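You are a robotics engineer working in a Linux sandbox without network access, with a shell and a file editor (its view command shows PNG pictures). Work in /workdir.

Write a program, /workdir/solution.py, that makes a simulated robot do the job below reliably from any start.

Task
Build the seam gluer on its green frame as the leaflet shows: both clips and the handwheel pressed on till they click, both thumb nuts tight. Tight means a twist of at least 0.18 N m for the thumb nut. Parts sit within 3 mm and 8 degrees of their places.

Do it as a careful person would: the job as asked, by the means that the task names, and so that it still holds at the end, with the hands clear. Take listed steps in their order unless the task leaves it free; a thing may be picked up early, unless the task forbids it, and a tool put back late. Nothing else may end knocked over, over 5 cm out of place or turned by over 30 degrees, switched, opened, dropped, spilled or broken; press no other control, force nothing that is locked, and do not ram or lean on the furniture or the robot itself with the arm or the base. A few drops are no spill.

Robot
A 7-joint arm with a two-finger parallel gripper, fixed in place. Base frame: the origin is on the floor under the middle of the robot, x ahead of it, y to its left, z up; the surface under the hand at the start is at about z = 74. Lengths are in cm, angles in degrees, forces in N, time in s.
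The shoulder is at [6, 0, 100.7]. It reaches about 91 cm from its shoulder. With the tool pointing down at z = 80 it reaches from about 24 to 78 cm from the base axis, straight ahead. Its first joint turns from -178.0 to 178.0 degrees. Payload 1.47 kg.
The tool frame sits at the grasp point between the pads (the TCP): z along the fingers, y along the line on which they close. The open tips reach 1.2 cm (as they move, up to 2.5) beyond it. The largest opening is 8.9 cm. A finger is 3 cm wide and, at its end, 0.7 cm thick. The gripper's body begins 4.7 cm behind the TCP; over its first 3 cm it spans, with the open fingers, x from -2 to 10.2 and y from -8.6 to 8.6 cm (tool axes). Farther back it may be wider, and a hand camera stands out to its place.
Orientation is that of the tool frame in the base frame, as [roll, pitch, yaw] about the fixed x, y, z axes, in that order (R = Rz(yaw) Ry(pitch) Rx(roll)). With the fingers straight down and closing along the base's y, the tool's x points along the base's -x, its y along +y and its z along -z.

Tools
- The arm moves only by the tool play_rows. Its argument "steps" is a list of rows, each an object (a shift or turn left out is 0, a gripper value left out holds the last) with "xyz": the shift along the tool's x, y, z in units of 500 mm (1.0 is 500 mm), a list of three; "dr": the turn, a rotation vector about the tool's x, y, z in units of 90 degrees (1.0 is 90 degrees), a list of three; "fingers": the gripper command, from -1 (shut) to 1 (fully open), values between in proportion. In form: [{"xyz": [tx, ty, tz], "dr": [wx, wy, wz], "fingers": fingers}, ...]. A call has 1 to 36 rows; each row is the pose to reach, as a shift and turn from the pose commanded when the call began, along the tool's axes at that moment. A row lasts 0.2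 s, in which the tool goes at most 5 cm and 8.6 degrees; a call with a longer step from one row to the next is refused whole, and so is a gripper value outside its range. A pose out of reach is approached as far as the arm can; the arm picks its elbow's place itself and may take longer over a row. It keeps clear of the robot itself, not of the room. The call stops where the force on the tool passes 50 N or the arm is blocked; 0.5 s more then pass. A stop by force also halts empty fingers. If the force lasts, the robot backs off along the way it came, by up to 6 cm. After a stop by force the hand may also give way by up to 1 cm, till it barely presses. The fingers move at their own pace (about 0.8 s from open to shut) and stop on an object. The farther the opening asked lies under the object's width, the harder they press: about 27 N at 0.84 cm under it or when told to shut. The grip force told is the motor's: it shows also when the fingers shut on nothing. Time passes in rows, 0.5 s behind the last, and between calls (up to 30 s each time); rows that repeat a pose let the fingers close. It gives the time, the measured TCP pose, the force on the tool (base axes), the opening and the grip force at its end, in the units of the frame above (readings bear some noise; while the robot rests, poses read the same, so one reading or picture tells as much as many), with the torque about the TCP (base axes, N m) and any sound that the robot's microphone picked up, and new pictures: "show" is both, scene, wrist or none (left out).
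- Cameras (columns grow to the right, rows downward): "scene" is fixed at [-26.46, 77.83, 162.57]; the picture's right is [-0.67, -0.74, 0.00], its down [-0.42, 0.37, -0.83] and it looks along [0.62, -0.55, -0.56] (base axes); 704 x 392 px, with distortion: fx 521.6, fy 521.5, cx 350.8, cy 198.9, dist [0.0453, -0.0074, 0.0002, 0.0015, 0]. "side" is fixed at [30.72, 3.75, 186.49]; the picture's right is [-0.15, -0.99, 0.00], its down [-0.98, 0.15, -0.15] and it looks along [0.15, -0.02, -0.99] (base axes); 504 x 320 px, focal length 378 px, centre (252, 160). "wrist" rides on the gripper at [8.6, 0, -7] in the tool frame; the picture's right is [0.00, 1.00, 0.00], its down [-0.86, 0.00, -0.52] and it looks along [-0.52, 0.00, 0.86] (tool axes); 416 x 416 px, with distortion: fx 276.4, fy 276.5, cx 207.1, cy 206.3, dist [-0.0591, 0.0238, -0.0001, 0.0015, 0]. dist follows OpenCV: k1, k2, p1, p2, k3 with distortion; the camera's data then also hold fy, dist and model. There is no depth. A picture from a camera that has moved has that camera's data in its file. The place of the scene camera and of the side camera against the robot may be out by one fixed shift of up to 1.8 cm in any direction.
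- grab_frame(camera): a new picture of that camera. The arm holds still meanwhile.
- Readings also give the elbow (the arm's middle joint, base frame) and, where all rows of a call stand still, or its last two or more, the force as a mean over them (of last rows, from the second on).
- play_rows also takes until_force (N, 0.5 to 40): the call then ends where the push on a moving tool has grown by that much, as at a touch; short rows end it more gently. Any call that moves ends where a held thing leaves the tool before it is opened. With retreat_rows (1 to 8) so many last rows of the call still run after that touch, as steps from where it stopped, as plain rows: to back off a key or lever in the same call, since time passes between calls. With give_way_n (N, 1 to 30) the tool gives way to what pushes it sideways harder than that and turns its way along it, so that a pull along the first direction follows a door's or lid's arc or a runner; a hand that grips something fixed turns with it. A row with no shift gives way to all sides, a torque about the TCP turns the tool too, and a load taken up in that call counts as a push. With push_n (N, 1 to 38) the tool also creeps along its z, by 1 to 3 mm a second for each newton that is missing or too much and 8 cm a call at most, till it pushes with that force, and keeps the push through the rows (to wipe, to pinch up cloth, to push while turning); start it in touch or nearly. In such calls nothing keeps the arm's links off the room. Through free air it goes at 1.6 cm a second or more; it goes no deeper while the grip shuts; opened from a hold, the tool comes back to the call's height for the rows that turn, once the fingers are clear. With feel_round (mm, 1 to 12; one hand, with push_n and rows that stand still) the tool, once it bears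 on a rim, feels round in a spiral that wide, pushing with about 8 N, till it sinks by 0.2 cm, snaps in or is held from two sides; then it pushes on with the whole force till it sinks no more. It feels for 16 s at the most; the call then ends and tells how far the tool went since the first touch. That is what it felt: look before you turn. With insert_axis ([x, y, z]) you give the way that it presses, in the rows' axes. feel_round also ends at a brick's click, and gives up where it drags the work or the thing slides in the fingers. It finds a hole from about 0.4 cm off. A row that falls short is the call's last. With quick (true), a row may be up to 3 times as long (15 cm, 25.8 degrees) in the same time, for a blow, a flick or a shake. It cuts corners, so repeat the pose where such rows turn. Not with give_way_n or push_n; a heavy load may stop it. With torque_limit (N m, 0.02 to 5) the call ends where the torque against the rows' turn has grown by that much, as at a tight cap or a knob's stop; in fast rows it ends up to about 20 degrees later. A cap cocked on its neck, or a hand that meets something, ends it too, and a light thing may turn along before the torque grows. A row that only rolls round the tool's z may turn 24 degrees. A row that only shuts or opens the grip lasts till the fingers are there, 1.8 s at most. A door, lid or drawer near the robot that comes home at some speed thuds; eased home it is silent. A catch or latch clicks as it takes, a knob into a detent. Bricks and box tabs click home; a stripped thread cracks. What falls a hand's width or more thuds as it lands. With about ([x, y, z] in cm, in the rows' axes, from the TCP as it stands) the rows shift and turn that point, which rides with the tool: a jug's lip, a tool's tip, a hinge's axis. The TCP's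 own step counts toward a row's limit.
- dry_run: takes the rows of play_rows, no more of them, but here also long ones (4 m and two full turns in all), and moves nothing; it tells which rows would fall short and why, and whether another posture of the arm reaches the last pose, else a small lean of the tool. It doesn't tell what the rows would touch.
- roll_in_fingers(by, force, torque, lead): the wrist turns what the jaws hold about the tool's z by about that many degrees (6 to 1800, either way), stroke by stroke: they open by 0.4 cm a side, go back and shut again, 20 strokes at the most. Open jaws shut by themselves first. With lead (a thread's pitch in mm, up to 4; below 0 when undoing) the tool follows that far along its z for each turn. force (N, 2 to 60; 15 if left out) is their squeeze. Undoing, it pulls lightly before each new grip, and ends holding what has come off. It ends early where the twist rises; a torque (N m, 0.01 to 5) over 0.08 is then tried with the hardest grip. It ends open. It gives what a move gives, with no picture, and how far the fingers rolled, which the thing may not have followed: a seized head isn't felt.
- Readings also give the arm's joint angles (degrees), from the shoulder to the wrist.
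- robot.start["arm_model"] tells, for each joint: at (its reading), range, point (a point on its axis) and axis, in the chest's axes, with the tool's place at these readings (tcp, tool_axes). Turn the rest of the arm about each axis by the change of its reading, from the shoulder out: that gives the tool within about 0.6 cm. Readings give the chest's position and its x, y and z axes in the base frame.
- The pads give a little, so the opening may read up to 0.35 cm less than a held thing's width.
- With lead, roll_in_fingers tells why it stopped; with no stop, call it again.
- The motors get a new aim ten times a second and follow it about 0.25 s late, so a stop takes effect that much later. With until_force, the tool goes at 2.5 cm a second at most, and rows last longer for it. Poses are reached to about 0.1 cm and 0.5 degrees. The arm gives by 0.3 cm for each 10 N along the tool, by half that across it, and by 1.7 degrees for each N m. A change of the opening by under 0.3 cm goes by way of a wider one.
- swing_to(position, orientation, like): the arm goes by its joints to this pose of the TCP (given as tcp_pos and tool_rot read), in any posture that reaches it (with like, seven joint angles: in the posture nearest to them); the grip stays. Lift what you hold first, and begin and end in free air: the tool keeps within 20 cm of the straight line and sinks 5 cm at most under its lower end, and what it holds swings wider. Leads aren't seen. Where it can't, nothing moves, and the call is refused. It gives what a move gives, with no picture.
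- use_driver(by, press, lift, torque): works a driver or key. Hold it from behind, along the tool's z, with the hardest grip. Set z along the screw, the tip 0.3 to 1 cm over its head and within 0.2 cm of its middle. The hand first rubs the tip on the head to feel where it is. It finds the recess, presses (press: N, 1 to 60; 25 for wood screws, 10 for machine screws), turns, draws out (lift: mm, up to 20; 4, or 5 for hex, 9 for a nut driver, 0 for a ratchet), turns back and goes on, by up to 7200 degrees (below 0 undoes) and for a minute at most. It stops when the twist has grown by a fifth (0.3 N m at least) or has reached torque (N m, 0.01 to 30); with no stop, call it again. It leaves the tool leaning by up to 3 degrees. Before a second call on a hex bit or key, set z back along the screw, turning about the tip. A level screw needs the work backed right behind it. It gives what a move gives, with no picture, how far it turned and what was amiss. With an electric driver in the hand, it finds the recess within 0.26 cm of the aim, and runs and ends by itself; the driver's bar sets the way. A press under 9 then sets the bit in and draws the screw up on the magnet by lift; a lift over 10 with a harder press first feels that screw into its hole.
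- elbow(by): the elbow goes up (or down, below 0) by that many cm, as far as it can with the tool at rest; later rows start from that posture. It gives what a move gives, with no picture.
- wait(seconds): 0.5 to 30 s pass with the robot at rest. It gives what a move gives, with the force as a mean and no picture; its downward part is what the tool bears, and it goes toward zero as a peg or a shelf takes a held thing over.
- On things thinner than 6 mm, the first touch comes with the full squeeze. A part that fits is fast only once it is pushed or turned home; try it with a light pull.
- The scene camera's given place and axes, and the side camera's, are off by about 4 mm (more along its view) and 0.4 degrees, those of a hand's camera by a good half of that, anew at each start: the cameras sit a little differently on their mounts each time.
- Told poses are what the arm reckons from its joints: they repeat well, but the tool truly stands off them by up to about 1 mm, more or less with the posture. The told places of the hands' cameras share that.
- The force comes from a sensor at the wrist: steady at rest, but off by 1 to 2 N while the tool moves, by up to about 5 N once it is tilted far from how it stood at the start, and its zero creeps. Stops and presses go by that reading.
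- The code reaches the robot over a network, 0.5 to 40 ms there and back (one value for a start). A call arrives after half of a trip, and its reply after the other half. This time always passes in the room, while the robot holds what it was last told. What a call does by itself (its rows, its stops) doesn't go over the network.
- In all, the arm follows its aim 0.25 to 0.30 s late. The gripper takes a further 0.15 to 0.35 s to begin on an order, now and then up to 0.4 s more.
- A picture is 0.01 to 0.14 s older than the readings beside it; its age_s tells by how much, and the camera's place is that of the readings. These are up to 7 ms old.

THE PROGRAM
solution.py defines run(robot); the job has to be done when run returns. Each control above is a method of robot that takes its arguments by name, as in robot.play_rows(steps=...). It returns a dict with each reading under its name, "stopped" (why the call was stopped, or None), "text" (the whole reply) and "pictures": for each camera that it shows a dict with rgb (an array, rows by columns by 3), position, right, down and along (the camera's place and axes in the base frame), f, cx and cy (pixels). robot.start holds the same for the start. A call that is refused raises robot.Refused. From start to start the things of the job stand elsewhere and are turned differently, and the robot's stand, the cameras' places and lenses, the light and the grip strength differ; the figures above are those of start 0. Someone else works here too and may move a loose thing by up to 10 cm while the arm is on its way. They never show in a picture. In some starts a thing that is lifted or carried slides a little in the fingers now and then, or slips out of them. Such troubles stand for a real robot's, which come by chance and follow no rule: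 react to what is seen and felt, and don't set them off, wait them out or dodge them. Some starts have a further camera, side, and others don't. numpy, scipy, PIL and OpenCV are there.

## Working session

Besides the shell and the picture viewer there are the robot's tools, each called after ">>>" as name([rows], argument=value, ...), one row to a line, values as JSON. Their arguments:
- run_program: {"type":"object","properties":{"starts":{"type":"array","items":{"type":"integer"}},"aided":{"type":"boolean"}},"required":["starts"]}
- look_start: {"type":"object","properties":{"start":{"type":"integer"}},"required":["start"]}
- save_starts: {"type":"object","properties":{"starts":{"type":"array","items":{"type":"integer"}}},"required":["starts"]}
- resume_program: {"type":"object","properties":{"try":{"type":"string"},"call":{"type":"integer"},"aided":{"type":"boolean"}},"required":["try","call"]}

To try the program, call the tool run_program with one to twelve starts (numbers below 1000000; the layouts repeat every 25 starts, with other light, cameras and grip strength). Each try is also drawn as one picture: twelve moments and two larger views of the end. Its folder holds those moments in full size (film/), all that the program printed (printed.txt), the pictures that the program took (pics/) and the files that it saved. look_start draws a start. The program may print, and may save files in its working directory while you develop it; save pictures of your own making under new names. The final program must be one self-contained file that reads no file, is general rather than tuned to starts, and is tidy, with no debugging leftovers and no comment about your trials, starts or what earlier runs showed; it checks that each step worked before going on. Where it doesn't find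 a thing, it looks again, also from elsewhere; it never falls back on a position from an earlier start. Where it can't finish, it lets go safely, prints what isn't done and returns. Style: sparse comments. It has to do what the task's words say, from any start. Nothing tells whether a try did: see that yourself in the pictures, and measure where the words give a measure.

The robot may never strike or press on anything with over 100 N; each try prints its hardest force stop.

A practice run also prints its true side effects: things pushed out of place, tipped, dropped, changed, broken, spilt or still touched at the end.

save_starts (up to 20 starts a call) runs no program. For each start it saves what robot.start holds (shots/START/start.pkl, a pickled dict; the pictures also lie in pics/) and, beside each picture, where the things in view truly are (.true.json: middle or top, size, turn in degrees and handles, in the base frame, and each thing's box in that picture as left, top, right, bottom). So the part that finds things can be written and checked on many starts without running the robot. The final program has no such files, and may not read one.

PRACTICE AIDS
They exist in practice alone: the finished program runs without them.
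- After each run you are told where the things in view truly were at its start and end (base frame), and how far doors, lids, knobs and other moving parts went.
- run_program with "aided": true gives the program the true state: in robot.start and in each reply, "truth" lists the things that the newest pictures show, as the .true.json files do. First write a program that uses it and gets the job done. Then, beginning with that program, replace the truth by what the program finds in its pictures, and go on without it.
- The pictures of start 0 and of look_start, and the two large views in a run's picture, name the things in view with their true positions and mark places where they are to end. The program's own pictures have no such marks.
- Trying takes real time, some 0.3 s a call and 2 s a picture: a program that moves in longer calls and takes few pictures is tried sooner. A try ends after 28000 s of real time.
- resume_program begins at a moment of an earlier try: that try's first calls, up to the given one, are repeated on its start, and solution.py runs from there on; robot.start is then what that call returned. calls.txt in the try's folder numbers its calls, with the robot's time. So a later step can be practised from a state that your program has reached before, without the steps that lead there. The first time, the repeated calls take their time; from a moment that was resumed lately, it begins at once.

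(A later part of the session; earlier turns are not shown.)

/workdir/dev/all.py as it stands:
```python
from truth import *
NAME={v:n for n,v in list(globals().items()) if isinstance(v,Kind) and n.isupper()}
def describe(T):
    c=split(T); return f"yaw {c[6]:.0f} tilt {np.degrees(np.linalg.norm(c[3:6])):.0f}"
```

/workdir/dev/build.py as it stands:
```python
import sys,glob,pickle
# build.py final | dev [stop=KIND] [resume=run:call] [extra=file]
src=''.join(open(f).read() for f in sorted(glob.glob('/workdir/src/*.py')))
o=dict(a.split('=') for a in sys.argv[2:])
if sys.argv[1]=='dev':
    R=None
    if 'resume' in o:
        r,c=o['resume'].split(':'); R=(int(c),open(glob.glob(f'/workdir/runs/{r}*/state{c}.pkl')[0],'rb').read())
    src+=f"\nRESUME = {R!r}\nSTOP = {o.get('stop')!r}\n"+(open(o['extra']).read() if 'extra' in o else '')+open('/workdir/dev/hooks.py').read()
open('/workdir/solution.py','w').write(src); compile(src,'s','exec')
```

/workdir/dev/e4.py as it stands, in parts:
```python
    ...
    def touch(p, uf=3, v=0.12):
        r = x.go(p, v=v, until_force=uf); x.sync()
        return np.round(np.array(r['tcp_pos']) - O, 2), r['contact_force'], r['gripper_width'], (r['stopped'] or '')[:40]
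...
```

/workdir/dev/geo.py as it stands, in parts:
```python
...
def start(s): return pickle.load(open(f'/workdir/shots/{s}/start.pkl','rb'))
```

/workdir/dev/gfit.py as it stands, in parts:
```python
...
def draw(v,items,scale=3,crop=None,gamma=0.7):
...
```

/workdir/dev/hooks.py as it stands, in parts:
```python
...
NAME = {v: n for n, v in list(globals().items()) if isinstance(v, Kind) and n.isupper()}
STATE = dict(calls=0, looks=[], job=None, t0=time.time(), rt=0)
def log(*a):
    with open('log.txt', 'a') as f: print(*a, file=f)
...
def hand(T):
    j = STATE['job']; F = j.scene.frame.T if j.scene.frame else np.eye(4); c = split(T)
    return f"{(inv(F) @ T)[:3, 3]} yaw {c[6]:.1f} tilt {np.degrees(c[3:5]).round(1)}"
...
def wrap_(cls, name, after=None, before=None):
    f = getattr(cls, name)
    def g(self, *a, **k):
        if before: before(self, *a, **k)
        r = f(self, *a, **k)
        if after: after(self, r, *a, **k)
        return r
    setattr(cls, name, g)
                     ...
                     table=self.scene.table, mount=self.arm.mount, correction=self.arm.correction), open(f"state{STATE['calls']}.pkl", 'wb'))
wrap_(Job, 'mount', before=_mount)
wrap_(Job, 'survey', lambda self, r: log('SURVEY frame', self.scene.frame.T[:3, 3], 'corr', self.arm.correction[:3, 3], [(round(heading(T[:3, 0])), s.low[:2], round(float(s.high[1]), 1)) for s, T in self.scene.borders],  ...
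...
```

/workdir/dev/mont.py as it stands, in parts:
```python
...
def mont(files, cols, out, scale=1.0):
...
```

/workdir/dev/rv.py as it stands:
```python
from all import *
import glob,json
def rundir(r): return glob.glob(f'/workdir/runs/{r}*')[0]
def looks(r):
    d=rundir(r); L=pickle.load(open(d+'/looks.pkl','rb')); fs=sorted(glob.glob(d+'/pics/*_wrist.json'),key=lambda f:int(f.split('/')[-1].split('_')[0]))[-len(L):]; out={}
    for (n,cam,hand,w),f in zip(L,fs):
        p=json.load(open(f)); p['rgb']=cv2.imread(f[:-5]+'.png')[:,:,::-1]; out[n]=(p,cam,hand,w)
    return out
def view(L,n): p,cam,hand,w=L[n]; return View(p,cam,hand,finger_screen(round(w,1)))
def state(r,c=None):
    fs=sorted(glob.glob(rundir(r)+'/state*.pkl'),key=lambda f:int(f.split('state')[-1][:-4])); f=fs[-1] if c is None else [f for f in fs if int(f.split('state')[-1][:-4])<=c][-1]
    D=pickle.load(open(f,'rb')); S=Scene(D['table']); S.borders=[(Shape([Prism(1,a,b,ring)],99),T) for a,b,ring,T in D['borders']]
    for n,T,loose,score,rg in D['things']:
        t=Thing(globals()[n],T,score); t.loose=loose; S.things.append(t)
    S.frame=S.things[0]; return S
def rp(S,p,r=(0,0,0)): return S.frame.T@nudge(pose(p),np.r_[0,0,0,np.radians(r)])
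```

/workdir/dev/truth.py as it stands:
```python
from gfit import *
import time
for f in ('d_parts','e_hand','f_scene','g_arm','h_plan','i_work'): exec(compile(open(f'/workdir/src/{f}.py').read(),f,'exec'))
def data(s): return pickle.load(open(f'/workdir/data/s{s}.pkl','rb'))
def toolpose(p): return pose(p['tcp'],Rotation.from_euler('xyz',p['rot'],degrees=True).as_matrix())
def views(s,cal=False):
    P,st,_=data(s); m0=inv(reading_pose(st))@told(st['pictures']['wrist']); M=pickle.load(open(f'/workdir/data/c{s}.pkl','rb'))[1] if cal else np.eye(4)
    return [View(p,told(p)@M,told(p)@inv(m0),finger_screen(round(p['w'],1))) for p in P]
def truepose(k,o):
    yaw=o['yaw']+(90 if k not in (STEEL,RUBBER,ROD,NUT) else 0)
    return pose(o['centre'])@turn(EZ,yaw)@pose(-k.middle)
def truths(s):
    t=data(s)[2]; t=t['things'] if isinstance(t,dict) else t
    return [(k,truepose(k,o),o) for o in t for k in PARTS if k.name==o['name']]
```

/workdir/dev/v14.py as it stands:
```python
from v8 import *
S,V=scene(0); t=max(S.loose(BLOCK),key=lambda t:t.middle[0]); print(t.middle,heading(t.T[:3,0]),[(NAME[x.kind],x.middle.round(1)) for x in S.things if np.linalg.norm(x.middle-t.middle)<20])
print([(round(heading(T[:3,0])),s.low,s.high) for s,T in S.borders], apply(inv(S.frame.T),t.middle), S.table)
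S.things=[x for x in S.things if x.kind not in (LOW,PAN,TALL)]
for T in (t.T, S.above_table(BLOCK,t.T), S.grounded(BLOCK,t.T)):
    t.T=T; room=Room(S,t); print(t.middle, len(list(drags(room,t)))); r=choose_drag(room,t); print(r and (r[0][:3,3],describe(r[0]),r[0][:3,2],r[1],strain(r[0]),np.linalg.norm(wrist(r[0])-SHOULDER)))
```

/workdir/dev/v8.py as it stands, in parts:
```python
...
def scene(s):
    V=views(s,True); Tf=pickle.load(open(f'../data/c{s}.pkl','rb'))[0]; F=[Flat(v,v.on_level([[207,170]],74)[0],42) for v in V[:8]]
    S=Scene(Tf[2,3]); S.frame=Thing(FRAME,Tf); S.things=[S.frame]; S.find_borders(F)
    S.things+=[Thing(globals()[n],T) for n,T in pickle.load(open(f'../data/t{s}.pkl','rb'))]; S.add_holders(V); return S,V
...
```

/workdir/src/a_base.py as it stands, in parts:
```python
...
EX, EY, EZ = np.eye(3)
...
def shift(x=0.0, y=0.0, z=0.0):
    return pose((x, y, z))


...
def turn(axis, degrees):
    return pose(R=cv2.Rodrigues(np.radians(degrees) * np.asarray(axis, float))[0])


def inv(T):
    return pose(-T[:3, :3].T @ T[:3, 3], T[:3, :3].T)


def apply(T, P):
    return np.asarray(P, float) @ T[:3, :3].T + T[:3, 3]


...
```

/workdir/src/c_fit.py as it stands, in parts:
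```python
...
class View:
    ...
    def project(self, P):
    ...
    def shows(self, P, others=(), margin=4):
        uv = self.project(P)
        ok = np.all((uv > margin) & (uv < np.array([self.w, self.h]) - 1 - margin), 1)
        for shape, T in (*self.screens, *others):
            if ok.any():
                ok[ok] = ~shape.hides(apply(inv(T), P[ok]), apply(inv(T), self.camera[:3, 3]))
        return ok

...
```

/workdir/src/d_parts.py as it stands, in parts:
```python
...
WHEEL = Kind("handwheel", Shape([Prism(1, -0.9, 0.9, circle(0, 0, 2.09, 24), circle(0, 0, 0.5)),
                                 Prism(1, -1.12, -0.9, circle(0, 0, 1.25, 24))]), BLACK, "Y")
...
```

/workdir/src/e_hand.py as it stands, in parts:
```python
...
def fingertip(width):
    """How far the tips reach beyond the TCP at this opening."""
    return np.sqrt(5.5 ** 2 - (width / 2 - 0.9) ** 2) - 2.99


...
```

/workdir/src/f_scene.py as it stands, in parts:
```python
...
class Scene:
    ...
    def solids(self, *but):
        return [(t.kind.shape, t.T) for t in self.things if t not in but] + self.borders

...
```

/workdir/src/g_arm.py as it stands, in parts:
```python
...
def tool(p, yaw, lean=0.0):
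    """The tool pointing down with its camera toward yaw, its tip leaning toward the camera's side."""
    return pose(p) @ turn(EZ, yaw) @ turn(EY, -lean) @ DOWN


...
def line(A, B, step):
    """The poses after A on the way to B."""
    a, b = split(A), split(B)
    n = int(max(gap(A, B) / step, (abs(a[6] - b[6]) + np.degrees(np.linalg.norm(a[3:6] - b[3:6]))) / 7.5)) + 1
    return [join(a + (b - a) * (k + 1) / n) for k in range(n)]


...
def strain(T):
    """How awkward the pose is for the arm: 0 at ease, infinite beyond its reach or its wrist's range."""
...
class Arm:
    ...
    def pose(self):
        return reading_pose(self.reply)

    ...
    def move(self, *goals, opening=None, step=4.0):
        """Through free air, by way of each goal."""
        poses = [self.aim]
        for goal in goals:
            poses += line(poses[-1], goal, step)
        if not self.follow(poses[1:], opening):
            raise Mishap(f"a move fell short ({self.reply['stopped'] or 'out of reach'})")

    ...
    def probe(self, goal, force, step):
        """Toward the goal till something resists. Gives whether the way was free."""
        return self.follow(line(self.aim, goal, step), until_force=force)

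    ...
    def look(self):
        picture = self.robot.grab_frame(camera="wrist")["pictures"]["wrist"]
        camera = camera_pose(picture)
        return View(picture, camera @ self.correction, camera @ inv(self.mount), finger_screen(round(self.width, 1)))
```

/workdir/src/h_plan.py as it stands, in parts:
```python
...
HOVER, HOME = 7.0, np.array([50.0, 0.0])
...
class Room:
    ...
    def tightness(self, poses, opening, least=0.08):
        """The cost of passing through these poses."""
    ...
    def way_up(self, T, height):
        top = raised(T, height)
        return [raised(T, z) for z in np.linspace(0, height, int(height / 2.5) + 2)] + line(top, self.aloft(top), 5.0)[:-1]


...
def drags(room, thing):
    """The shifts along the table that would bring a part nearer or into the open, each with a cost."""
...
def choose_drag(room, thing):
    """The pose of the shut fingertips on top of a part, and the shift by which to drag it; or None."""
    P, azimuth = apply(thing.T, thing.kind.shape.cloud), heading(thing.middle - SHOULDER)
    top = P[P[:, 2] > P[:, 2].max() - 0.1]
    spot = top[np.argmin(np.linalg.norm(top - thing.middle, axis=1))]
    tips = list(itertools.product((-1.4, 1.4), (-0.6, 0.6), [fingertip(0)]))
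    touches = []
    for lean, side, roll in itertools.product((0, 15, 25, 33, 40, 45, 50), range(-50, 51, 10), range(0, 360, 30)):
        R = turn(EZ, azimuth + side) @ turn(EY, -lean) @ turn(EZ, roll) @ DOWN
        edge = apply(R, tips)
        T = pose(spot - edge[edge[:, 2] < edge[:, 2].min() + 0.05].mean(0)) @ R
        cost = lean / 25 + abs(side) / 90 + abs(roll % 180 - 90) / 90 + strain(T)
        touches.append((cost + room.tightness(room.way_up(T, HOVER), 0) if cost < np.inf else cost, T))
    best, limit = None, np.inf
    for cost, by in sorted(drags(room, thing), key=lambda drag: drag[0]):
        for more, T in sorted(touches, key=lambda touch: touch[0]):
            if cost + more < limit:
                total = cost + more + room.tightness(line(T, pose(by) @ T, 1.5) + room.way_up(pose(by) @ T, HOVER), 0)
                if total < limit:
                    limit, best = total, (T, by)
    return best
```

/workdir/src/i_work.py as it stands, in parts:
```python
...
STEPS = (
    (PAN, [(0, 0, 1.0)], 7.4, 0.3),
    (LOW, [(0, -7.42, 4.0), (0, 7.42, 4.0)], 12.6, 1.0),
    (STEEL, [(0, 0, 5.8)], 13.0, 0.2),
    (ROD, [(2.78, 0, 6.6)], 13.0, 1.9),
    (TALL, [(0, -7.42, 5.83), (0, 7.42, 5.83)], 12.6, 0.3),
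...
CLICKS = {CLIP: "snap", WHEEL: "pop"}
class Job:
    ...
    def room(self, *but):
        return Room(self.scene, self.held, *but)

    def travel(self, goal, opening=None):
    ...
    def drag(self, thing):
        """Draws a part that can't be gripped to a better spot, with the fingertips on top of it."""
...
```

```bash
cd /workdir && python - <<'EOF'
def sub(f, a, b, n=1):
    s = open(f).read(); assert s.count(a) >= 1, (f, a); open(f, 'w').write(s.replace(a, b, n))
sub('src/h_plan.py', '''    spot = top[np.argmin(np.linalg.norm(top - thing.middle, axis=1))]
    tips = list(itertools.product((-1.4, 1.4), (-0.6, 0.6), [fingertip(0)]))
    touches = []
    for lean, side, roll in itertools.product((0, 15, 25, 33, 40, 45, 50), range(-50, 51, 10), range(0, 360, 30)):
''', '''    aims = thing.middle + apply(turn(EZ, azimuth), [(-0.4, 0, 0), (-0.6, 0.9, 0), (-0.6, -0.9, 0)])
    spots = top[cKDTree(top).query(aims)[1]]
    tips, touches = list(itertools.product((-1.4, 1.4), (-0.6, 0.6), [fingertip(0)])), []
    for k, lean, side, roll in itertools.product(range(3), (0, 15, 25, 33, 40, 45, 50), range(-50, 51, 10), range(0, 360, 30)):
''')
sub('src/h_plan.py', '''        T = pose(spot - edge[edge[:, 2] < edge[:, 2].min() + 0.05].mean(0)) @ R
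        cost = lean / 25 + abs(side) / 90 + abs(roll % 180 - 90) / 90 + strain(T)
        touches.append((cost + room.tightness(room.way_up(T, HOVER), 0) if cost < np.inf else cost, T))
    best, limit = None, np.inf
    for cost, by in sorted(drags(room, thing), key=lambda drag: drag[0]):
        for more, T in sorted(touches, key=lambda touch: touch[0]):
            if cost + more < limit:
                total = cost + more + room.tightness(line(T, pose(by) @ T, 1.5) + room.way_up(pose(by) @ T, HOVER), 0)
                if total < limit:
                    limit, best = total, (T, by)
    return best
''', '''        T = pose(spots[k] - edge[edge[:, 2] < edge[:, 2].min() + 0.05].mean(0)) @ R
        touches.append((1.5 * (k > 0) + lean / 25 + abs(side) / 90 + abs(roll % 180 - 90) / 90 + strain(T), T))
    touches = (touch for touch in sorted(touches, key=lambda touch: touch[0])
               if touch[0] < np.inf and room.tightness(room.way_up(touch[1], HOVER), 0) < np.inf)
    ways = itertools.product(drags(room, thing), itertools.islice(touches, 40))
    best, limit = None, np.inf
    for (cost, by), (more, T) in sorted(ways, key=lambda way: way[0][0] + way[1][0]):
        if cost + more < limit:
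            total = cost + more + room.tightness(line(T, pose(by) @ T, 1.5) + room.way_up(pose(by) @ T, HOVER), 0)
            if total < limit:
                limit, best = total, (T, by)
    return best
''')
sub('dev/hooks.py', '''wrap_(Job, 'mount', before=_mount)''', '''def _after(self, r, kind, *a):
    if self.arm.robot.start.get('truth') is None: return
    if kind in CLICKS: self.arm.look()
    tr = STATE.get('truth') or []; tr = tr['things'] if isinstance(tr, dict) else tr; out = []
    for k, seats, *_ in STEPS:
        for o in tr:
            if o['name'] == k.name:
                d = min((apply(inv(self.scene.frame.T), o['centre']) - k.middle - s for s in seats), key=np.linalg.norm)
                if 0.22 < np.linalg.norm(d) < 5: out.append(f"{NAME[k]} {d}")
    if out: log('  OFF', *out)
wrap_(Job, 'mount', _after, _mount)''')
EOF
cd dev; export OMP_NUM_THREADS=1; time python v14.py | tail -6; cd ..; python dev/build.py dev resume=017_start6:234 stop=PLATE
```

```text
[87.676 20.389 74.972] 31
(array([86.639, 21.451, 78.556]), 'yaw 44 tilt 45', array([ 0.68 , -0.195, -0.707]), array([-13.,   0.,   0.]), np.float64(0.7878406700233214), np.float64(63.28784067002332))
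[87.676 20.389 74.983] 31
(array([86.639, 21.451, 78.567]), 'yaw 44 tilt 45', array([ 0.68 , -0.195, -0.707]), array([-13.,   0.,   0.]), np.float64(0.786413110170912), np.float64(63.28641311017091))
[87.676 20.389 74.981] 31
(array([86.64 , 21.451, 78.566]), 'yaw 44 tilt 45', array([ 0.68 , -0.195, -0.707]), array([-13.,   0.,   0.]), np.float64(0.7878200242565327), np.float64(63.28782002425653))
real	0m20.187s
user	0m19.935s
sys	0m0.159s
```

>>> resume_program(try="017_start6", call=233, aided=true)

```text
start 6: the program ran to its end; ended at 485 s after 18 calls; force stops 0; side effects: none; picture: runs/018_start6/film.png
truly, at the start (base frame, cm): low bronze bearing middle [55.8, 14.8, 74.9], turned -155.0 degrees; low bronze bearing middle [72.3, 13.6, 74.9], turned -34.0 degrees; tall white bearing middle [37.7, 0.6, 75.9], turned -4.0 degrees; tall white bearing middle [71.6, 24.8, 75.9], turned 179.0 degrees; black pressure block middle [48.2, 11.9, 75.0], turned -68.0 degrees; black pressure block middle [77.6, 22.0, 75.0], turned -147.0 degrees; steel paste roller middle [49.4, -31.3, 77.5], turned 0.0 degrees; red rubber roller middle [56.9, -30.2, 77.5], turned 0.0 degrees; brass metering rod middle [63.4, -29.1, 77.4], turned 0.0 degrees; paste pan middle [64.3, 13.2, 75.8], turned 95.0 degrees; feed table middle [40.4, 38.4, 74.3], turned -76.0 degrees; yellow delivery plate middle [63.2, 29.6, 75.2], turned -89.0 degrees; blue side guide middle [46.0, 27.1, 74.6], turned 144.0 degrees; blue side guide middle [86.0, 32.3, 74.6], turned 140.0 degrees; orange clip middle [66.0, -47.6, 74.7], turned -48.0 degrees; thumb nut middle [76.5, -35.5, 74.7], turned 133.0 degrees
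truly, at the end (base frame, cm): low bronze bearing middle [57.0, -14.1, 78.9], turned -90.0 degrees; low bronze bearing middle [57.0, 0.7, 78.9], turned -90.0 degrees; tall white bearing middle [57.1, -14.2, 81.7], turned -90.0 degrees; tall white bearing middle [57.0, 0.7, 81.7], turned 90.0 degrees; black pressure block middle [57.0, -14.1, 84.7], turned -90.0 degrees; black pressure block middle [57.0, 0.7, 84.7], turned 90.0 degrees; steel paste roller middle [57.0, -7.7, 79.8], turned 0.0 degrees; red rubber roller middle [57.0, -6.7, 83.6], turned 0.0 degrees; brass metering rod middle [59.8, -5.6, 80.6], turned 0.0 degrees; paste pan middle [57.0, -6.7, 76.8], turned -90.0 degrees; feed table middle [40.4, 38.4, 74.3], turned -76.0 degrees; yellow delivery plate middle [63.2, 29.6, 75.2], turned -89.0 degrees; blue side guide middle [46.0, 27.1, 74.6], turned 144.0 degrees; blue side guide middle [86.0, 32.3, 74.6], turned 140.0 degrees; orange clip middle [57.0, 0.7, 86.5], turned -90.0 degrees; thumb nut middle [76.5, -35.5, 74.7], turned 133.0 degrees
```

```bash
cd /workdir; cat runs/018_start6/log.txt | sed 's/  */ /g; s/\[ /[/g; s/ \]/]/g' | cut -c1-200; python dev/build.py dev resume=017_start10:244 stop=FEED
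```

```text
== MOUNT WHEEL (0, -10.32, 5.8) after call 234 real 497 robot 0
 plan WHEEL at [71.23 -41.35 76.17] cost 1.2 pick [13.96 -34.59 4.79] yaw -0.3 tilt [-0.2 -22.] w2.02 G[-0.36 -0.11 2.54] put [-22.09 -17.99 4.65] yaw 45.0 tilt [15.6 -15.6] drop 0.0 STAGE
 #235 t457 play 15 -> [13.72 -34.73 11.78] yaw -0.5 tilt [-0.3 -21.9] F[-0.4 -0.4 -0.4] w5.56 q[5 10 50 -41] 
 #236 look
 confirm 0.74 moved [0.01 0.02 0.3] 0.1 
 plan WHEEL at [71.23 -41.34 76.48] cost 6.4 pick [13.54 -35.66 4.69] yaw 89.6 tilt [-0.1 -20.] w4.20 G[-0. -1.2 2.29] put [0. -11.52 8.09] yaw 89.9 tilt [0. -0.] drop 0.0 direct
 #237 t462 play 13 -> [13.33 -35.75 11.72] yaw 89.6 tilt [-0.2 -19.9] F[-0.7 0. -0.1] w5.76 q[20 -6 55 -125] 
 #238 look
 confirm 0.66 moved [-0.05 0.1 -0.] 0.9 
 plan WHEEL at [71.18 -41.24 76.48] cost 6.1 pick [13.47 -35.55 4.69] yaw 88.8 tilt [-0.4 -20.] w4.20 G[-0. -1.2 2.29] put [0. -11.52 8.09] yaw 89.9 tilt [0. -0.] drop 0.0 direct
 #239 t466 play 1 -> [13.25 -35.57 11.65] yaw 88.5 tilt [-0.6 -19.9] F[-0.5 0.5 -0.4] w5.76 q[19 -6 53 -123] 
 #240 t469 play 12 {'until_force': 6} -> [13.33 -35.56 5.66] yaw 88.5 tilt [-0.6 -19.9] F[-0.5 -0.2 -0.2] w5.76 q[19 -7 47 -124] 
 #241 t470 play 6 {'until_force': 5} -> [13.37 -35.6 4.69] yaw 88.5 tilt [-0.6 -19.9] F[-0.5 0. -0.1] w5.76 q[19 -7 46 -124] 
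 #242 t472 play 2 -> [13.34 -35.6 4.75] yaw 88.5 tilt [-0.6 -20.] F[-0.6 0.1 0.5] w4.08 q[19 -7 46 -124] 
 #243 t473 play 5 -> [13.33 -35.51 11.69] yaw 88.5 tilt [-0.6 -19.9] F[-0.5 -0.4 -0.8] w4.08 q[19 -6 53 -123] 
 #244 t476 play 9 -> [-0.18 -16.63 18.25] yaw 89.8 tilt [-0. -0.1] F[-0.6 -0.3 -0.6] w4.08 q[18 -7 61 -110] 
 #245 look
 held 0.54 slid [-0.04 -0.05 0.] 0.2 | firm [-0.08 -0.1 -0.] | loose 0.54 [-0.09 -0.1 0.01] 0.5 
 #246 t477 play 4 -> [-0.08 -14.13 8.22] yaw 89.3 tilt [-0. -0.1] F[-0.5 0.1 -0.6] w4.08 q[17 -10 47 -105] 
 aim -> tool [-0.06 -11.53 8.18] yaw 89.5 tilt [-0.2 -0.1] drop 0.0
 #247 t480 play 9 {'until_force': 7} -> [-0.03 -11.95 8.15] yaw 89.3 tilt [-0. -0.1] F[-0.5 -0.1 -0.5] w4.08 q[18 -10 46 -102] 
 #248 t482 play 9 {'until_force': 25} -> [-0.11 -11.05 8.17] yaw 89.3 tilt [-0.1 -0.1] F[-0.1 -2.3 -0.3] w4.08 q[18 -10 46 -102] heard: pop
 #249 t484 play 2 -> [-0.05 -11. 8.19] yaw 89.4 tilt [0.1 -0.1] F[-0.9 -1.8 0.6] w4.68 q[18 -10 46 -102] 
 #250 t485 play 5 -> [-0.11 -10.93 15.23] yaw 89.3 tilt [-0.1 -0.1] F[-0.6 0. -0.3] w4.68 q[19 -7 55 -103] 
 #251 look
== MOUNT PLATE (6.2, 0, 7.0) after call 251 real 544 robot 40
END real 47s robot 40 cpu 8
```

>>> resume_program(try="017_start10", call=243, aided=true)

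```text
start 10: the program ran to its end; ended at 581 s after 53 calls; force stops 0; side effects: none; picture: runs/019_start10/film.png
truly, at the start (base frame, cm): low bronze bearing middle [39.2, 34.9, 74.9], turned -79.0 degrees; low bronze bearing middle [34.7, 39.9, 74.9], turned -177.0 degrees; tall white bearing middle [42.7, 11.9, 75.9], turned -23.0 degrees; tall white bearing middle [68.0, 13.8, 75.9], turned -129.0 degrees; black pressure block middle [68.6, 37.2, 75.0], turned 2.0 degrees; black pressure block middle [55.6, 27.6, 75.0], turned 12.0 degrees; steel paste roller middle [49.4, -21.3, 77.5], turned 0.0 degrees; red rubber roller middle [56.9, -20.2, 77.5], turned 0.0 degrees; brass metering rod middle [63.4, -19.1, 77.4], turned 0.0 degrees; paste pan middle [68.1, 26.0, 75.8], turned -94.0 degrees; feed table middle [53.3, 46.3, 75.7], turned -90.0 degrees; yellow delivery plate middle [70.4, 47.3, 74.4], turned -64.0 degrees; blue side guide middle [43.3, 20.0, 74.6], turned 154.0 degrees; blue side guide middle [52.9, 19.3, 74.6], turned 116.0 degrees; orange clip middle [62.7, -7.8, 74.7], turned -56.0 degrees; thumb nut middle [44.9, -7.2, 74.7], turned -133.0 degrees
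truly, at the end (base frame, cm): low bronze bearing middle [57.0, 10.7, 78.9], turned -90.0 degrees; low bronze bearing middle [56.9, -4.1, 78.9], turned 90.0 degrees; tall white bearing middle [57.0, 10.7, 81.7], turned -90.0 degrees; tall white bearing middle [57.0, -4.1, 81.7], turned -91.0 degrees; black pressure block middle [57.0, 10.7, 84.7], turned -90.0 degrees; black pressure block middle [57.0, -4.1, 84.7], turned -90.0 degrees; steel paste roller middle [57.0, 2.3, 79.8], turned 0.0 degrees; red rubber roller middle [57.0, 3.2, 83.6], turned 0.0 degrees; brass metering rod middle [59.7, 4.3, 80.6], turned 0.0 degrees; paste pan middle [57.0, 3.3, 76.8], turned -90.0 degrees; feed table middle [53.3, 46.3, 75.7], turned -90.0 degrees; yellow delivery plate middle [63.3, 3.2, 81.4], turned -90.0 degrees; blue side guide middle [43.3, 20.0, 74.6], turned 154.0 degrees; blue side guide middle [52.9, 19.3, 74.6], turned 116.0 degrees; orange clip middle [57.0, -4.1, 86.5], turned -88.0 degrees; thumb nut middle [44.9, -7.2, 74.7], turned -133.0 degrees
```

```bash
cd /workdir; cat runs/019_start10/log.txt | grep -v "look$" | sed 's/  */ /g; s/\[ /[/g; s/ \]/]/g; s/q\[[^]]*\]//' | cut -c1-200
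```

```text
== MOUNT WHEEL (0, -10.32, 5.8) after call 244 real 483 robot 0
 plan WHEEL at [71.19 -31.49 76.52] cost 4.8 pick [13.84 -35.85 4.76] yaw 90.8 tilt [0.2 -10.] w4.20 G[-0. -1.2 2.29] put [0. -11.52 8.09] yaw 90.0 tilt [-0. -0.] drop 0.0 direct
 #245 t477 play 15 -> [13.78 -35.87 11.77] yaw 91.1 tilt [0.4 -9.8] F[0.3 0.2 0.9] w5.68  
 confirm 0.59 moved [0.03 0.22 0.03] 1.0 
 plan WHEEL at [71.22 -31.27 76.55] cost 4.8 pick [13.85 -35.63 4.79] yaw 89.8 tilt [-0. -10.] w4.20 G[-0. -1.2 2.29] put [0. -11.52 8.09] yaw 90.0 tilt [-0. -0.] drop 0.0 direct
 #247 t480 play 1 -> [13.88 -35.67 11.75] yaw 89.8 tilt [-0. -9.8] F[0.2 -0.1 0.7] w5.68  
 #248 t483 play 12 {'until_force': 6} -> [13.84 -35.7 5.76] yaw 89.8 tilt [-0. -9.7] F[0.2 -0.2 0.7] w5.68  
 #249 t485 play 6 {'until_force': 5} -> [13.85 -35.68 4.7] yaw 89.8 tilt [-0. -9.7] F[0.3 0. 0.6] w5.68  
 #250 t487 play 2 -> [13.83 -35.67 4.83] yaw 89.9 tilt [-0.3 -10.] F[0.4 -0.2 2.7] w4.05  
 #251 t489 play 5 -> [13.8 -35.63 11.77] yaw 89.7 tilt [-0.1 -9.8] F[-0.2 0.2 0.1] w4.05  
 #252 t491 play 9 -> [0.01 -16.55 18.14] yaw 89.9 tilt [-0.3 0.] F[0.3 0.1 0.3] w4.05  
 held 0.48 slid [0. -0.01 0.] 0.1 | firm [0. -0.02 0.] | loose 0.50 [-0.02 -0.03 0.03] 0.6 
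 #254 t493 play 4 -> [-0.03 -14.13 8.11] yaw 89.9 tilt [-0.4 -0.1] F[0. 0.1 0.5] w4.05  
 aim -> tool [-0. -11.56 8.13] yaw 90.0 tilt [-0.3 0.] drop 0.0
 #255 t495 play 9 {'until_force': 7} -> [0.01 -12.05 8.1] yaw 90.0 tilt [-0.3 -0.] F[-0.6 0. 0.6] w4.05  
 #256 t498 play 9 {'until_force': 25} -> [-0.02 -11.13 8.1] yaw 89.9 tilt [-0.4 0.] F[-0.4 -2.7 0.8] w4.05  
 #257 t499 play 6 {'until_force': 25} -> [-0.04 -10.99 8.13] yaw 89.8 tilt [-0.3 0.] F[0. -9.2 0.3] w4.05  heard: pop, snap
 #258 t501 play 4 -> [-0.04 -10.99 8.13] yaw 89.8 tilt [-0.3 0.] F[-0.6 -4.6 0.7] w4.05  
 #259 t502 play 2 -> [-0.03 -11. 8.13] yaw 89.9 tilt [-0.2 0.] F[-0.1 -0.4 0.9] w4.56  
 #260 t504 play 5 -> [-0.02 -10.77 15.12] yaw 89.9 tilt [-0.3 -0.1] F[-0.3 -0.2 0.6] w4.56  
 #262 t505 play 3 -> [0.07 -7.31 24.63] yaw 89.9 tilt [0. 0.] F[-0.4 0.1 0.5] w0.00  
 #263 t513 play 36 {'until_force': 22} -> [0.06 -7.32 15.74] yaw 89.9 tilt [0. 0.] F[-0.2 0.1 1.1] w0.00  
 #264 t515 play 5 {'until_force': 22} -> [0.1 -7.27 15.63] yaw 89.9 tilt [0. 0.1] F[-0.8 -0.1 2.6] w0.00  heard: snap | stopped in row 5: '
 #265 t517 play 7 -> [0.05 -7.27 24.73] yaw 89.9 tilt [-0. -0.1] F[0. 0.1 0.7] w0.00  
 #266 t518 play 4 -> [0.01 7.46 24.56] yaw 90.2 tilt [-0.2 0.2] F[-0.3 -0.1 0.7] w0.00  
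 #267 t526 play 36 {'until_force': 22} -> [-0.04 7.51 15.7] yaw 90.3 tilt [-0. 0.2] F[-0.1 0.2 0.6] w0.00  
 #268 t528 play 5 {'until_force': 22} -> [0.01 7.52 15.65] yaw 90.3 tilt [-0. 0.2] F[-0.4 0.1 1.4] w0.00  stopped in row 5: '
 #269 t530 play 7 -> [-0.07 7.51 24.67] yaw 90.3 tilt [-0. 0.1] F[-0.2 0.1 0.9] w0.00  
== MOUNT PLATE (6.2, 0, 7.0) after call 269 real 542 robot 54
 plan PLATE at [70.53 47.32 74.44] NONE
 #270 t533 play 14 -> [3.36 26.69 21.41] yaw 16.2 tilt [8. -26.7] F[0.2 0.1 0.7] w8.88  
 #272 t534 play 4 -> [-1.08 33.49 21.47] yaw 36.6 tilt [16.4 -22.7] F[-0.2 0.3 0.7] w8.88  
 #274 t536 play 4 -> [-6.21 39.58 21.53] yaw 56.0 tilt [23.4 -15.6] F[0.1 0. 0.6] w8.88  
 confirm 0.71 moved [-0.04 0.02 -0.03] 0.5 T-E [-0.09 -0.03 -0.01]
 plan PLATE at [70.49 47.33 74.41] NONE
 DRAG PLATE
 #276 t540 play 11 -> [12.74 43.66 10.27] yaw 126.4 tilt [14.8 -19.9] F[-0.1 0.1 1.4] w0.00  
 #277 t543 play 13 {'until_force': 6} -> [12.75 43.7 4.18] yaw 126.4 tilt [14.8 -20.] F[-0.3 0.2 0.9] w0.00  
 #278 t546 play 16 {'until_force': 3} -> [12.7 43.7 3.19] yaw 126.4 tilt [14.8 -20.] F[-0.1 -0.2 1.1] w0.00  stopped in row 13: '
 #279 t547 play 4 -> [12.73 43.73 3.19] yaw 126.3 tilt [14.9 -20.3] F[-0.4 0.7 5.1] w0.00  
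 #280 t553 play 27 {'until_force': 14} -> [10.6 31.03 3.18] yaw 126.4 tilt [15.2 -20.6] F[0.9 0.7 8.2] w0.00  
 #281 t555 play 5 -> [10.47 30.87 9.52] yaw 126.4 tilt [14.7 -19.9] F[0.1 -0.1 0.8] w0.00  
 #282 t557 play 9 -> [10.44 30.8 19.53] yaw 126.4 tilt [14.7 -19.9] F[-0.1 0.1 0.6] w0.00  
 plan PLATE at [68.38 34.66 74.41] cost 2.9 pick [11.38 31.4 2.72] yaw 116.5 tilt [-0. -0.] w3.80 G[0. 0. 2.72] put [6.2 0. 9.72] yaw 90.0 tilt [-0. -0.] drop 0.0 direct
 #283 t560 play 5 -> [11.39 31.33 9.8] yaw 116.6 tilt [-0.1 0.] F[-0.4 -0.1 0.7] w5.56  
 confirm 0.91 moved [-0.31 -0.16 0.] 2.0 T-E [0.03 -0.01 -0.01]
 plan PLATE at [68.07 34.51 74.41] cost 2.6 pick [11.07 31.24 2.72] yaw 114.4 tilt [-0. -0.] w3.80 G[0. 0. 2.72] put [6.2 0. 9.72] yaw 90.0 tilt [-0. -0.] drop 0.0 direct
 #285 t563 play 1 -> [11.02 31.28 9.67] yaw 114.4 tilt [-0.1 0.] F[0.1 -0.2 1.] w5.36  
 #286 t566 play 12 {'until_force': 6} -> [11.04 31.19 3.68] yaw 114.3 tilt [-0.1 0.] F[-0.4 -0.2 0.7] w5.36  
 #287 t568 play 6 {'until_force': 5} -> [11.1 31.24 2.7] yaw 114.4 tilt [-0.1 0.] F[-0.1 -0.2 0.6] w5.36  
 #288 t570 play 2 -> [11.12 31.22 2.7] yaw 114.3 tilt [-0.1 0.] F[-0.2 0. 0.6] w3.79  
 #289 t572 play 5 -> [11.03 31.23 9.77] yaw 114.3 tilt [-0.2 0.] F[-0.2 0.4 0.7] w3.79  
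 #290 t575 play 12 -> [6.27 0. 11.87] yaw 90.1 tilt [-0.1 0.1] F[-0.2 -0.1 0.4] w3.79  
 held 0.81 slid [-0.02 0.01 -0.] 0.1 | firm [-0.03 0.03 -0.01] | loose 0.81 [-0.03 0.03 -0.02] 0.1 T-E [0.1 -0.02 0.01]
 #292 t576 play 1 -> [6.24 -0.03 11.83] yaw 90.0 tilt [-0.1 0.2] F[-0.2 0. 0.3] w3.79  
 aim -> tool [6.23 -0.02 9.7] yaw 89.8 tilt [-0. 0.1] drop 0.0
 #293 t578 play 10 {'until_force': 7} -> [6.3 -0.06 9.66] yaw 90.0 tilt [-0.1 0.1] F[-1. 0.1 2.9] w3.79  
 #294 t579 play 2 -> [6.26 -0.05 9.52] yaw 90.0 tilt [-0.1 0.1] F[-0.1 -0.2 0.9] w4.28  
 #295 t581 play 5 -> [6.29 -0.04 16.59] yaw 90.0 tilt [-0.1 0.1] F[0. 0. 0.4] w4.28  
 inspect ok 0.87 free 0.85 [0.01 0.05 0.01] 0.7 T-E [0.12 -0.07 -0.01]
== MOUNT FEED (-5.52, 0, 7.4) after call 296 real 601 robot 111
END real 118s robot 111 cpu 9
```

```bash
cd /workdir/dev; cat v13.py | head -20; grep -n "def draw" -A12 truth.py xlib.py | head -30; cat mont.py | head
```

```text
from rv import *
ims=[]
for r,c0,c1 in (('017_start6',205,234),('017_start6',258,264),('017_start4',210,242),('017_start4',259,999),('015_start3',252,999)):
    L=looks(r); S=state(r,max(c0,240)); W=[t for t in S.things if t.kind is STEEL][0]; W.T=S.frame.T@shift(0,0,5.8)
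    P=apply(W.T,STEEL.shape.wire[::7]); vs=sorted([(round(float(view(L,n).shows(P,S.solids(W)).mean()),2),n) for n in L if c0<=n<=c1],reverse=True)[:3]
    V=[view(L,n) for f,n in vs]; out=[]
    for dy in np.arange(-.6,.8,.15):
        T,sh=fit(STEEL.shape,W.T@shift(y=dy),V,leeway(.02,.02,.2,.2),S.near(W.middle,15,W),(2,1.5)); out.append(round(sh*100))
    print(r,vs,out)
    if r=='017_start6':
        for v in V[:2]: ims.append(draw(v,[(STEEL.shape,W.T)],2))
mont(ims,2,'../out/m.png')
import sys, cv2, numpy as np
def mont(files, cols, out, scale=1.0):
    ims=[cv2.imread(f) if isinstance(f,str) else f for f in files]
    ims=[cv2.resize(i,None,fx=scale,fy=scale,interpolation=cv2.INTER_CUBIC) if scale!=1 else i for i in ims]
    h=max(i.shape[0] for i in ims); w=max(i.shape[1] for i in ims)
    rows=(len(ims)+cols-1)//cols
    M=np.zeros((rows*h,cols*w,3),np.uint8)
    for k,i in enumerate(ims):
        r,c=divmod(k,cols); M[r*h:r*h+i.shape[0],c*w:c*w+i.shape[1]]=i
    cv2.imwrite(out,M)
```

```bash
cd /workdir/dev; cat > v15.py <<'EOF'
from rv import *
ims=[]
for r,n,c in (('018_start6',251,251),('019_start10',261,269),('017_start4',258,258),('017_start4',None,999)):
    L=looks(r); S=state(r,c); T=S.frame.T@shift(0,-10.32,5.8)
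    if n is None:
        P=apply(T,WHEEL.shape.wire[::5]); W=[t for t in S.things if t.kind is WHEEL][0]
        n=max((float(view(L,k).shows(P,S.solids(W)).mean()),k) for k in L if k>258)[1]
    v=view(L,n); uv=v.project(T[:3,3][None])[0]; print(r,n,uv)
    x,y=np.clip(uv.astype(int),80,336)
    for sh in ([],[(WHEEL.shape,T)]):
        im=draw(v,sh,3); ims.append(im[3*(y-80):3*(y+80),3*(x-80):3*(x+80)])
mont(ims,4,'../out/m.png',0.8)
EOF
export OMP_NUM_THREADS=1; python v15.py
```

```text
018_start6 251 [208.016 175.052]
019_start10 261 [205.167 180.831]
017_start4 258 [205.094 184.175]
017_start4 358 [ 94.299 145.042]
```

View /workdir/out/m.png

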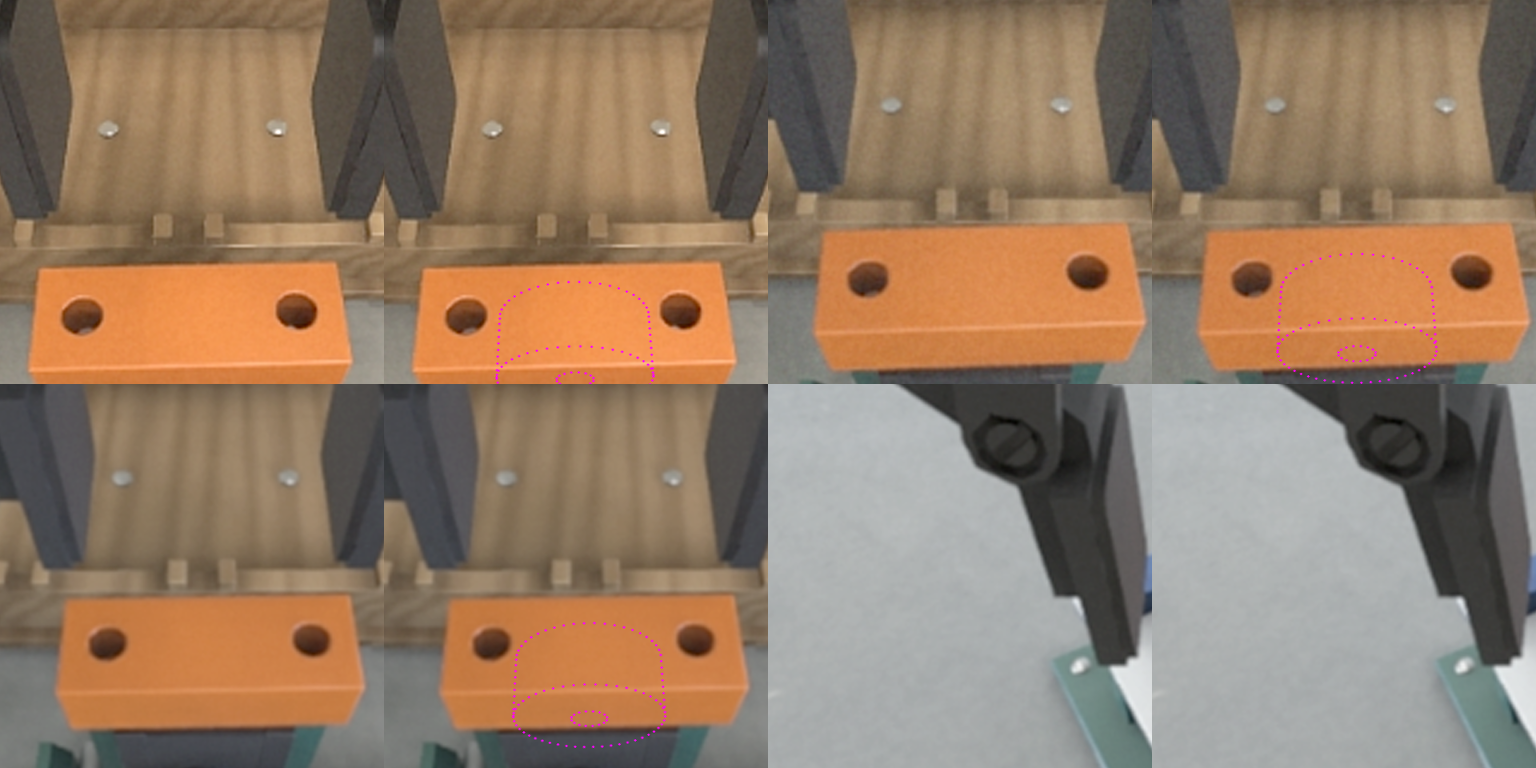

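```bash
cd /workdir; cat > dev/x1.py <<'EOF'

_attempt = Job.attempt
def attempt(self, place):
    arm, F = self.arm, self.scene.frame.T
    for yaw in (90, -90):
        self.travel(F @ tool((0, -15, 18), yaw), 4.1)
        for z in (8.5, 8.1, 7.4, 6.5):
            arm.move(F @ tool((0, -13.5, z), yaw)) if (z > 8 or yaw < 0) else arm.probe(F @ tool((0, -13.5, z), yaw), 2, 0.2)
            arm.probe(F @ tool((0, -9.9, z), yaw), 2, 0.1)
            log('PROBE', yaw, z, hand(arm.pose), arm.reply['stopped'] is not None)
            arm.move(F @ tool((0, -13.5, (inv(F) @ arm.pose)[2, 3]), yaw), step=1)
        arm.move(F @ tool((0, -13.5, 18), yaw))
    raise SystemExit
Job.attempt = attempt
EOF
python dev/build.py dev resume=017_start10:244 extra=dev/x1.py
```

```text
(no output)
```

>>> resume_program(try="017_start10", call=243)

```text
start 10: the program ran to its end; ended at 557 s after 30 calls; force stops 0; side effects: none; picture: runs/020_start10/film.png
truly, at the start (base frame, cm): low bronze bearing middle [39.2, 34.9, 74.9], turned -79.0 degrees; low bronze bearing middle [34.7, 39.9, 74.9], turned -177.0 degrees; tall white bearing middle [42.7, 11.9, 75.9], turned -23.0 degrees; tall white bearing middle [68.0, 13.8, 75.9], turned -129.0 degrees; black pressure block middle [68.6, 37.2, 75.0], turned 2.0 degrees; black pressure block middle [55.6, 27.6, 75.0], turned 12.0 degrees; steel paste roller middle [49.4, -21.3, 77.5], turned 0.0 degrees; red rubber roller middle [56.9, -20.2, 77.5], turned 0.0 degrees; brass metering rod middle [63.4, -19.1, 77.4], turned 0.0 degrees; paste pan middle [68.1, 26.0, 75.8], turned -94.0 degrees; feed table middle [53.3, 46.3, 75.7], turned -90.0 degrees; yellow delivery plate middle [70.4, 47.3,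 74.4], turned -64.0 degrees; blue side guide middle [43.3, 20.0, 74.6], turned 154.0 degrees; blue side guide middle [52.9, 19.3, 74.6], turned 116.0 degrees; orange clip middle [62.7, -7.8, 74.7], turned -56.0 degrees; thumb nut middle [44.9, -7.2, 74.7], turned -133.0 degrees
truly, at the end (base frame, cm): low bronze bearing middle [57.0, 10.7, 78.9], turned -90.0 degrees; low bronze bearing middle [56.9, -4.1, 78.9], turned 90.0 degrees; tall white bearing middle [57.0, 10.7, 81.7], turned -90.0 degrees; tall white bearing middle [57.0, -4.1, 81.7], turned -91.0 degrees; black pressure block middle [57.0, 10.7, 84.7], turned -90.0 degrees; black pressure block middle [57.0, -4.1, 84.7], turned -90.0 degrees; steel paste roller middle [57.0, 2.2, 79.8], turned 0.0 degrees; red rubber roller middle [57.0, 3.2, 83.6], turned 0.0 degrees; brass metering rod middle [59.7, 4.3, 80.6], turned 0.0 degrees; paste pan middle [57.0, 3.3, 76.8], turned -90.0 degrees; feed table middle [53.3, 46.3, 75.7], turned -90.0 degrees; yellow delivery plate middle [70.4, 47.3, 74.4], turned -64.0 degrees; blue side guide middle [43.3, 20.0, 74.6], turned 154.0 degrees; blue side guide middle [52.9, 19.3, 74.6], turned 116.0 degrees; orange clip middle [57.1, -4.1, 86.5], turned -89.0 degrees; thumb nut middle [44.9, -7.2, 74.7], turned -133.0 degrees
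```

```bash
cd /workdir; grep "PROBE\|heard\|Error\|until" runs/020_start10/log.txt | sed 's/  */ /g; s/\[ /[/g; s/ \]/]/g; s/q\[[^]]*\]//' | cut -c1-160
```

```text
 #247 t482 play 36 {'until_force': 2} -> [0.02 -11.05 8.51] yaw 90.0 tilt [0. 0.1] F[0.3 -0.2 0.4] w4.07  heard: pop | stopped in row 28: '
PROBE 90 8.5 [0.02 -11.05 8.51] yaw 90.0 tilt [0. 0.1] True
 #250 t490 play 36 {'until_force': 2} -> [0.03 -11.03 8.07] yaw 90.0 tilt [0. 0.1] F[0.1 -0.8 1.1] w4.07  stopped in row 29: '
PROBE 90 8.1 [0.03 -11.03 8.07] yaw 90.0 tilt [0. 0.1] True
 #252 t493 play 4 {'until_force': 2} -> [0.01 -13.48 7.42] yaw 90.0 tilt [-0.1 0.1] F[0.1 0.2 0.9] w4.07  
 #253 t499 play 36 {'until_force': 2} -> [0.06 -11.05 7.42] yaw 90.0 tilt [0. 0.1] F[-0.2 -0.5 0.9] w4.07  stopped in row 27: '
PROBE 90 7.4 [0.06 -11.05 7.42] yaw 90.0 tilt [0. 0.1] True
 #255 t501 play 5 {'until_force': 2} -> [-0.01 -13.52 6.49] yaw 90.0 tilt [-0.1 0.1] F[0.1 0. 0.6] w4.07  
 #256 t507 play 36 {'until_force': 2} -> [0.03 -11.11 6.53] yaw 90.0 tilt [0.2 0.1] F[0.3 -1.1 1.4] w4.07  stopped in row 27: '
PROBE 90 6.5 [0.03 -11.11 6.53] yaw 90.0 tilt [0.2 0.1] True
 #261 t524 play 36 {'until_force': 2} -> [-0.05 -10. 8.52] yaw -89.9 tilt [0.1 -0.2] F[0.3 -0.5 0.7] w4.07  
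 #262 t525 play 1 {'until_force': 2} -> [-0.01 -9.97 8.53] yaw -89.9 tilt [0.2 -0.2] F[-1. -1.1 1.3] w4.07  
PROBE -90 8.5 [-0.01 -9.97 8.53] yaw -89.9 tilt [0.2 -0.2] False
 #265 t535 play 36 {'until_force': 2} -> [0. -10.16 8.17] yaw -90.0 tilt [0.1 -0.1] F[0.3 -0.8 0.8] w4.07  stopped in row 36: '
PROBE -90 8.1 [0. -10.16 8.17] yaw -90.0 tilt [0.1 -0.1] True
 #268 t545 play 36 {'until_force': 2} -> [-0.02 -10.28 7.45] yaw -90.0 tilt [0.2 -0.1] F[0. -0.9 1.1] w4.07  stopped in row 36: '
PROBE -90 7.4 [-0.02 -10.28 7.45] yaw -90.0 tilt [0.2 -0.1] True
 #271 t554 play 36 {'until_force': 2} -> [0.01 -10.47 6.52] yaw -90.0 tilt [0.2 -0.1] F[-0.5 -0.9 1.2] w4.07  stopped in row 34: '
PROBE -90 6.5 [0.01 -10.47 6.52] yaw -90.0 tilt [0.2 -0.1] True
```

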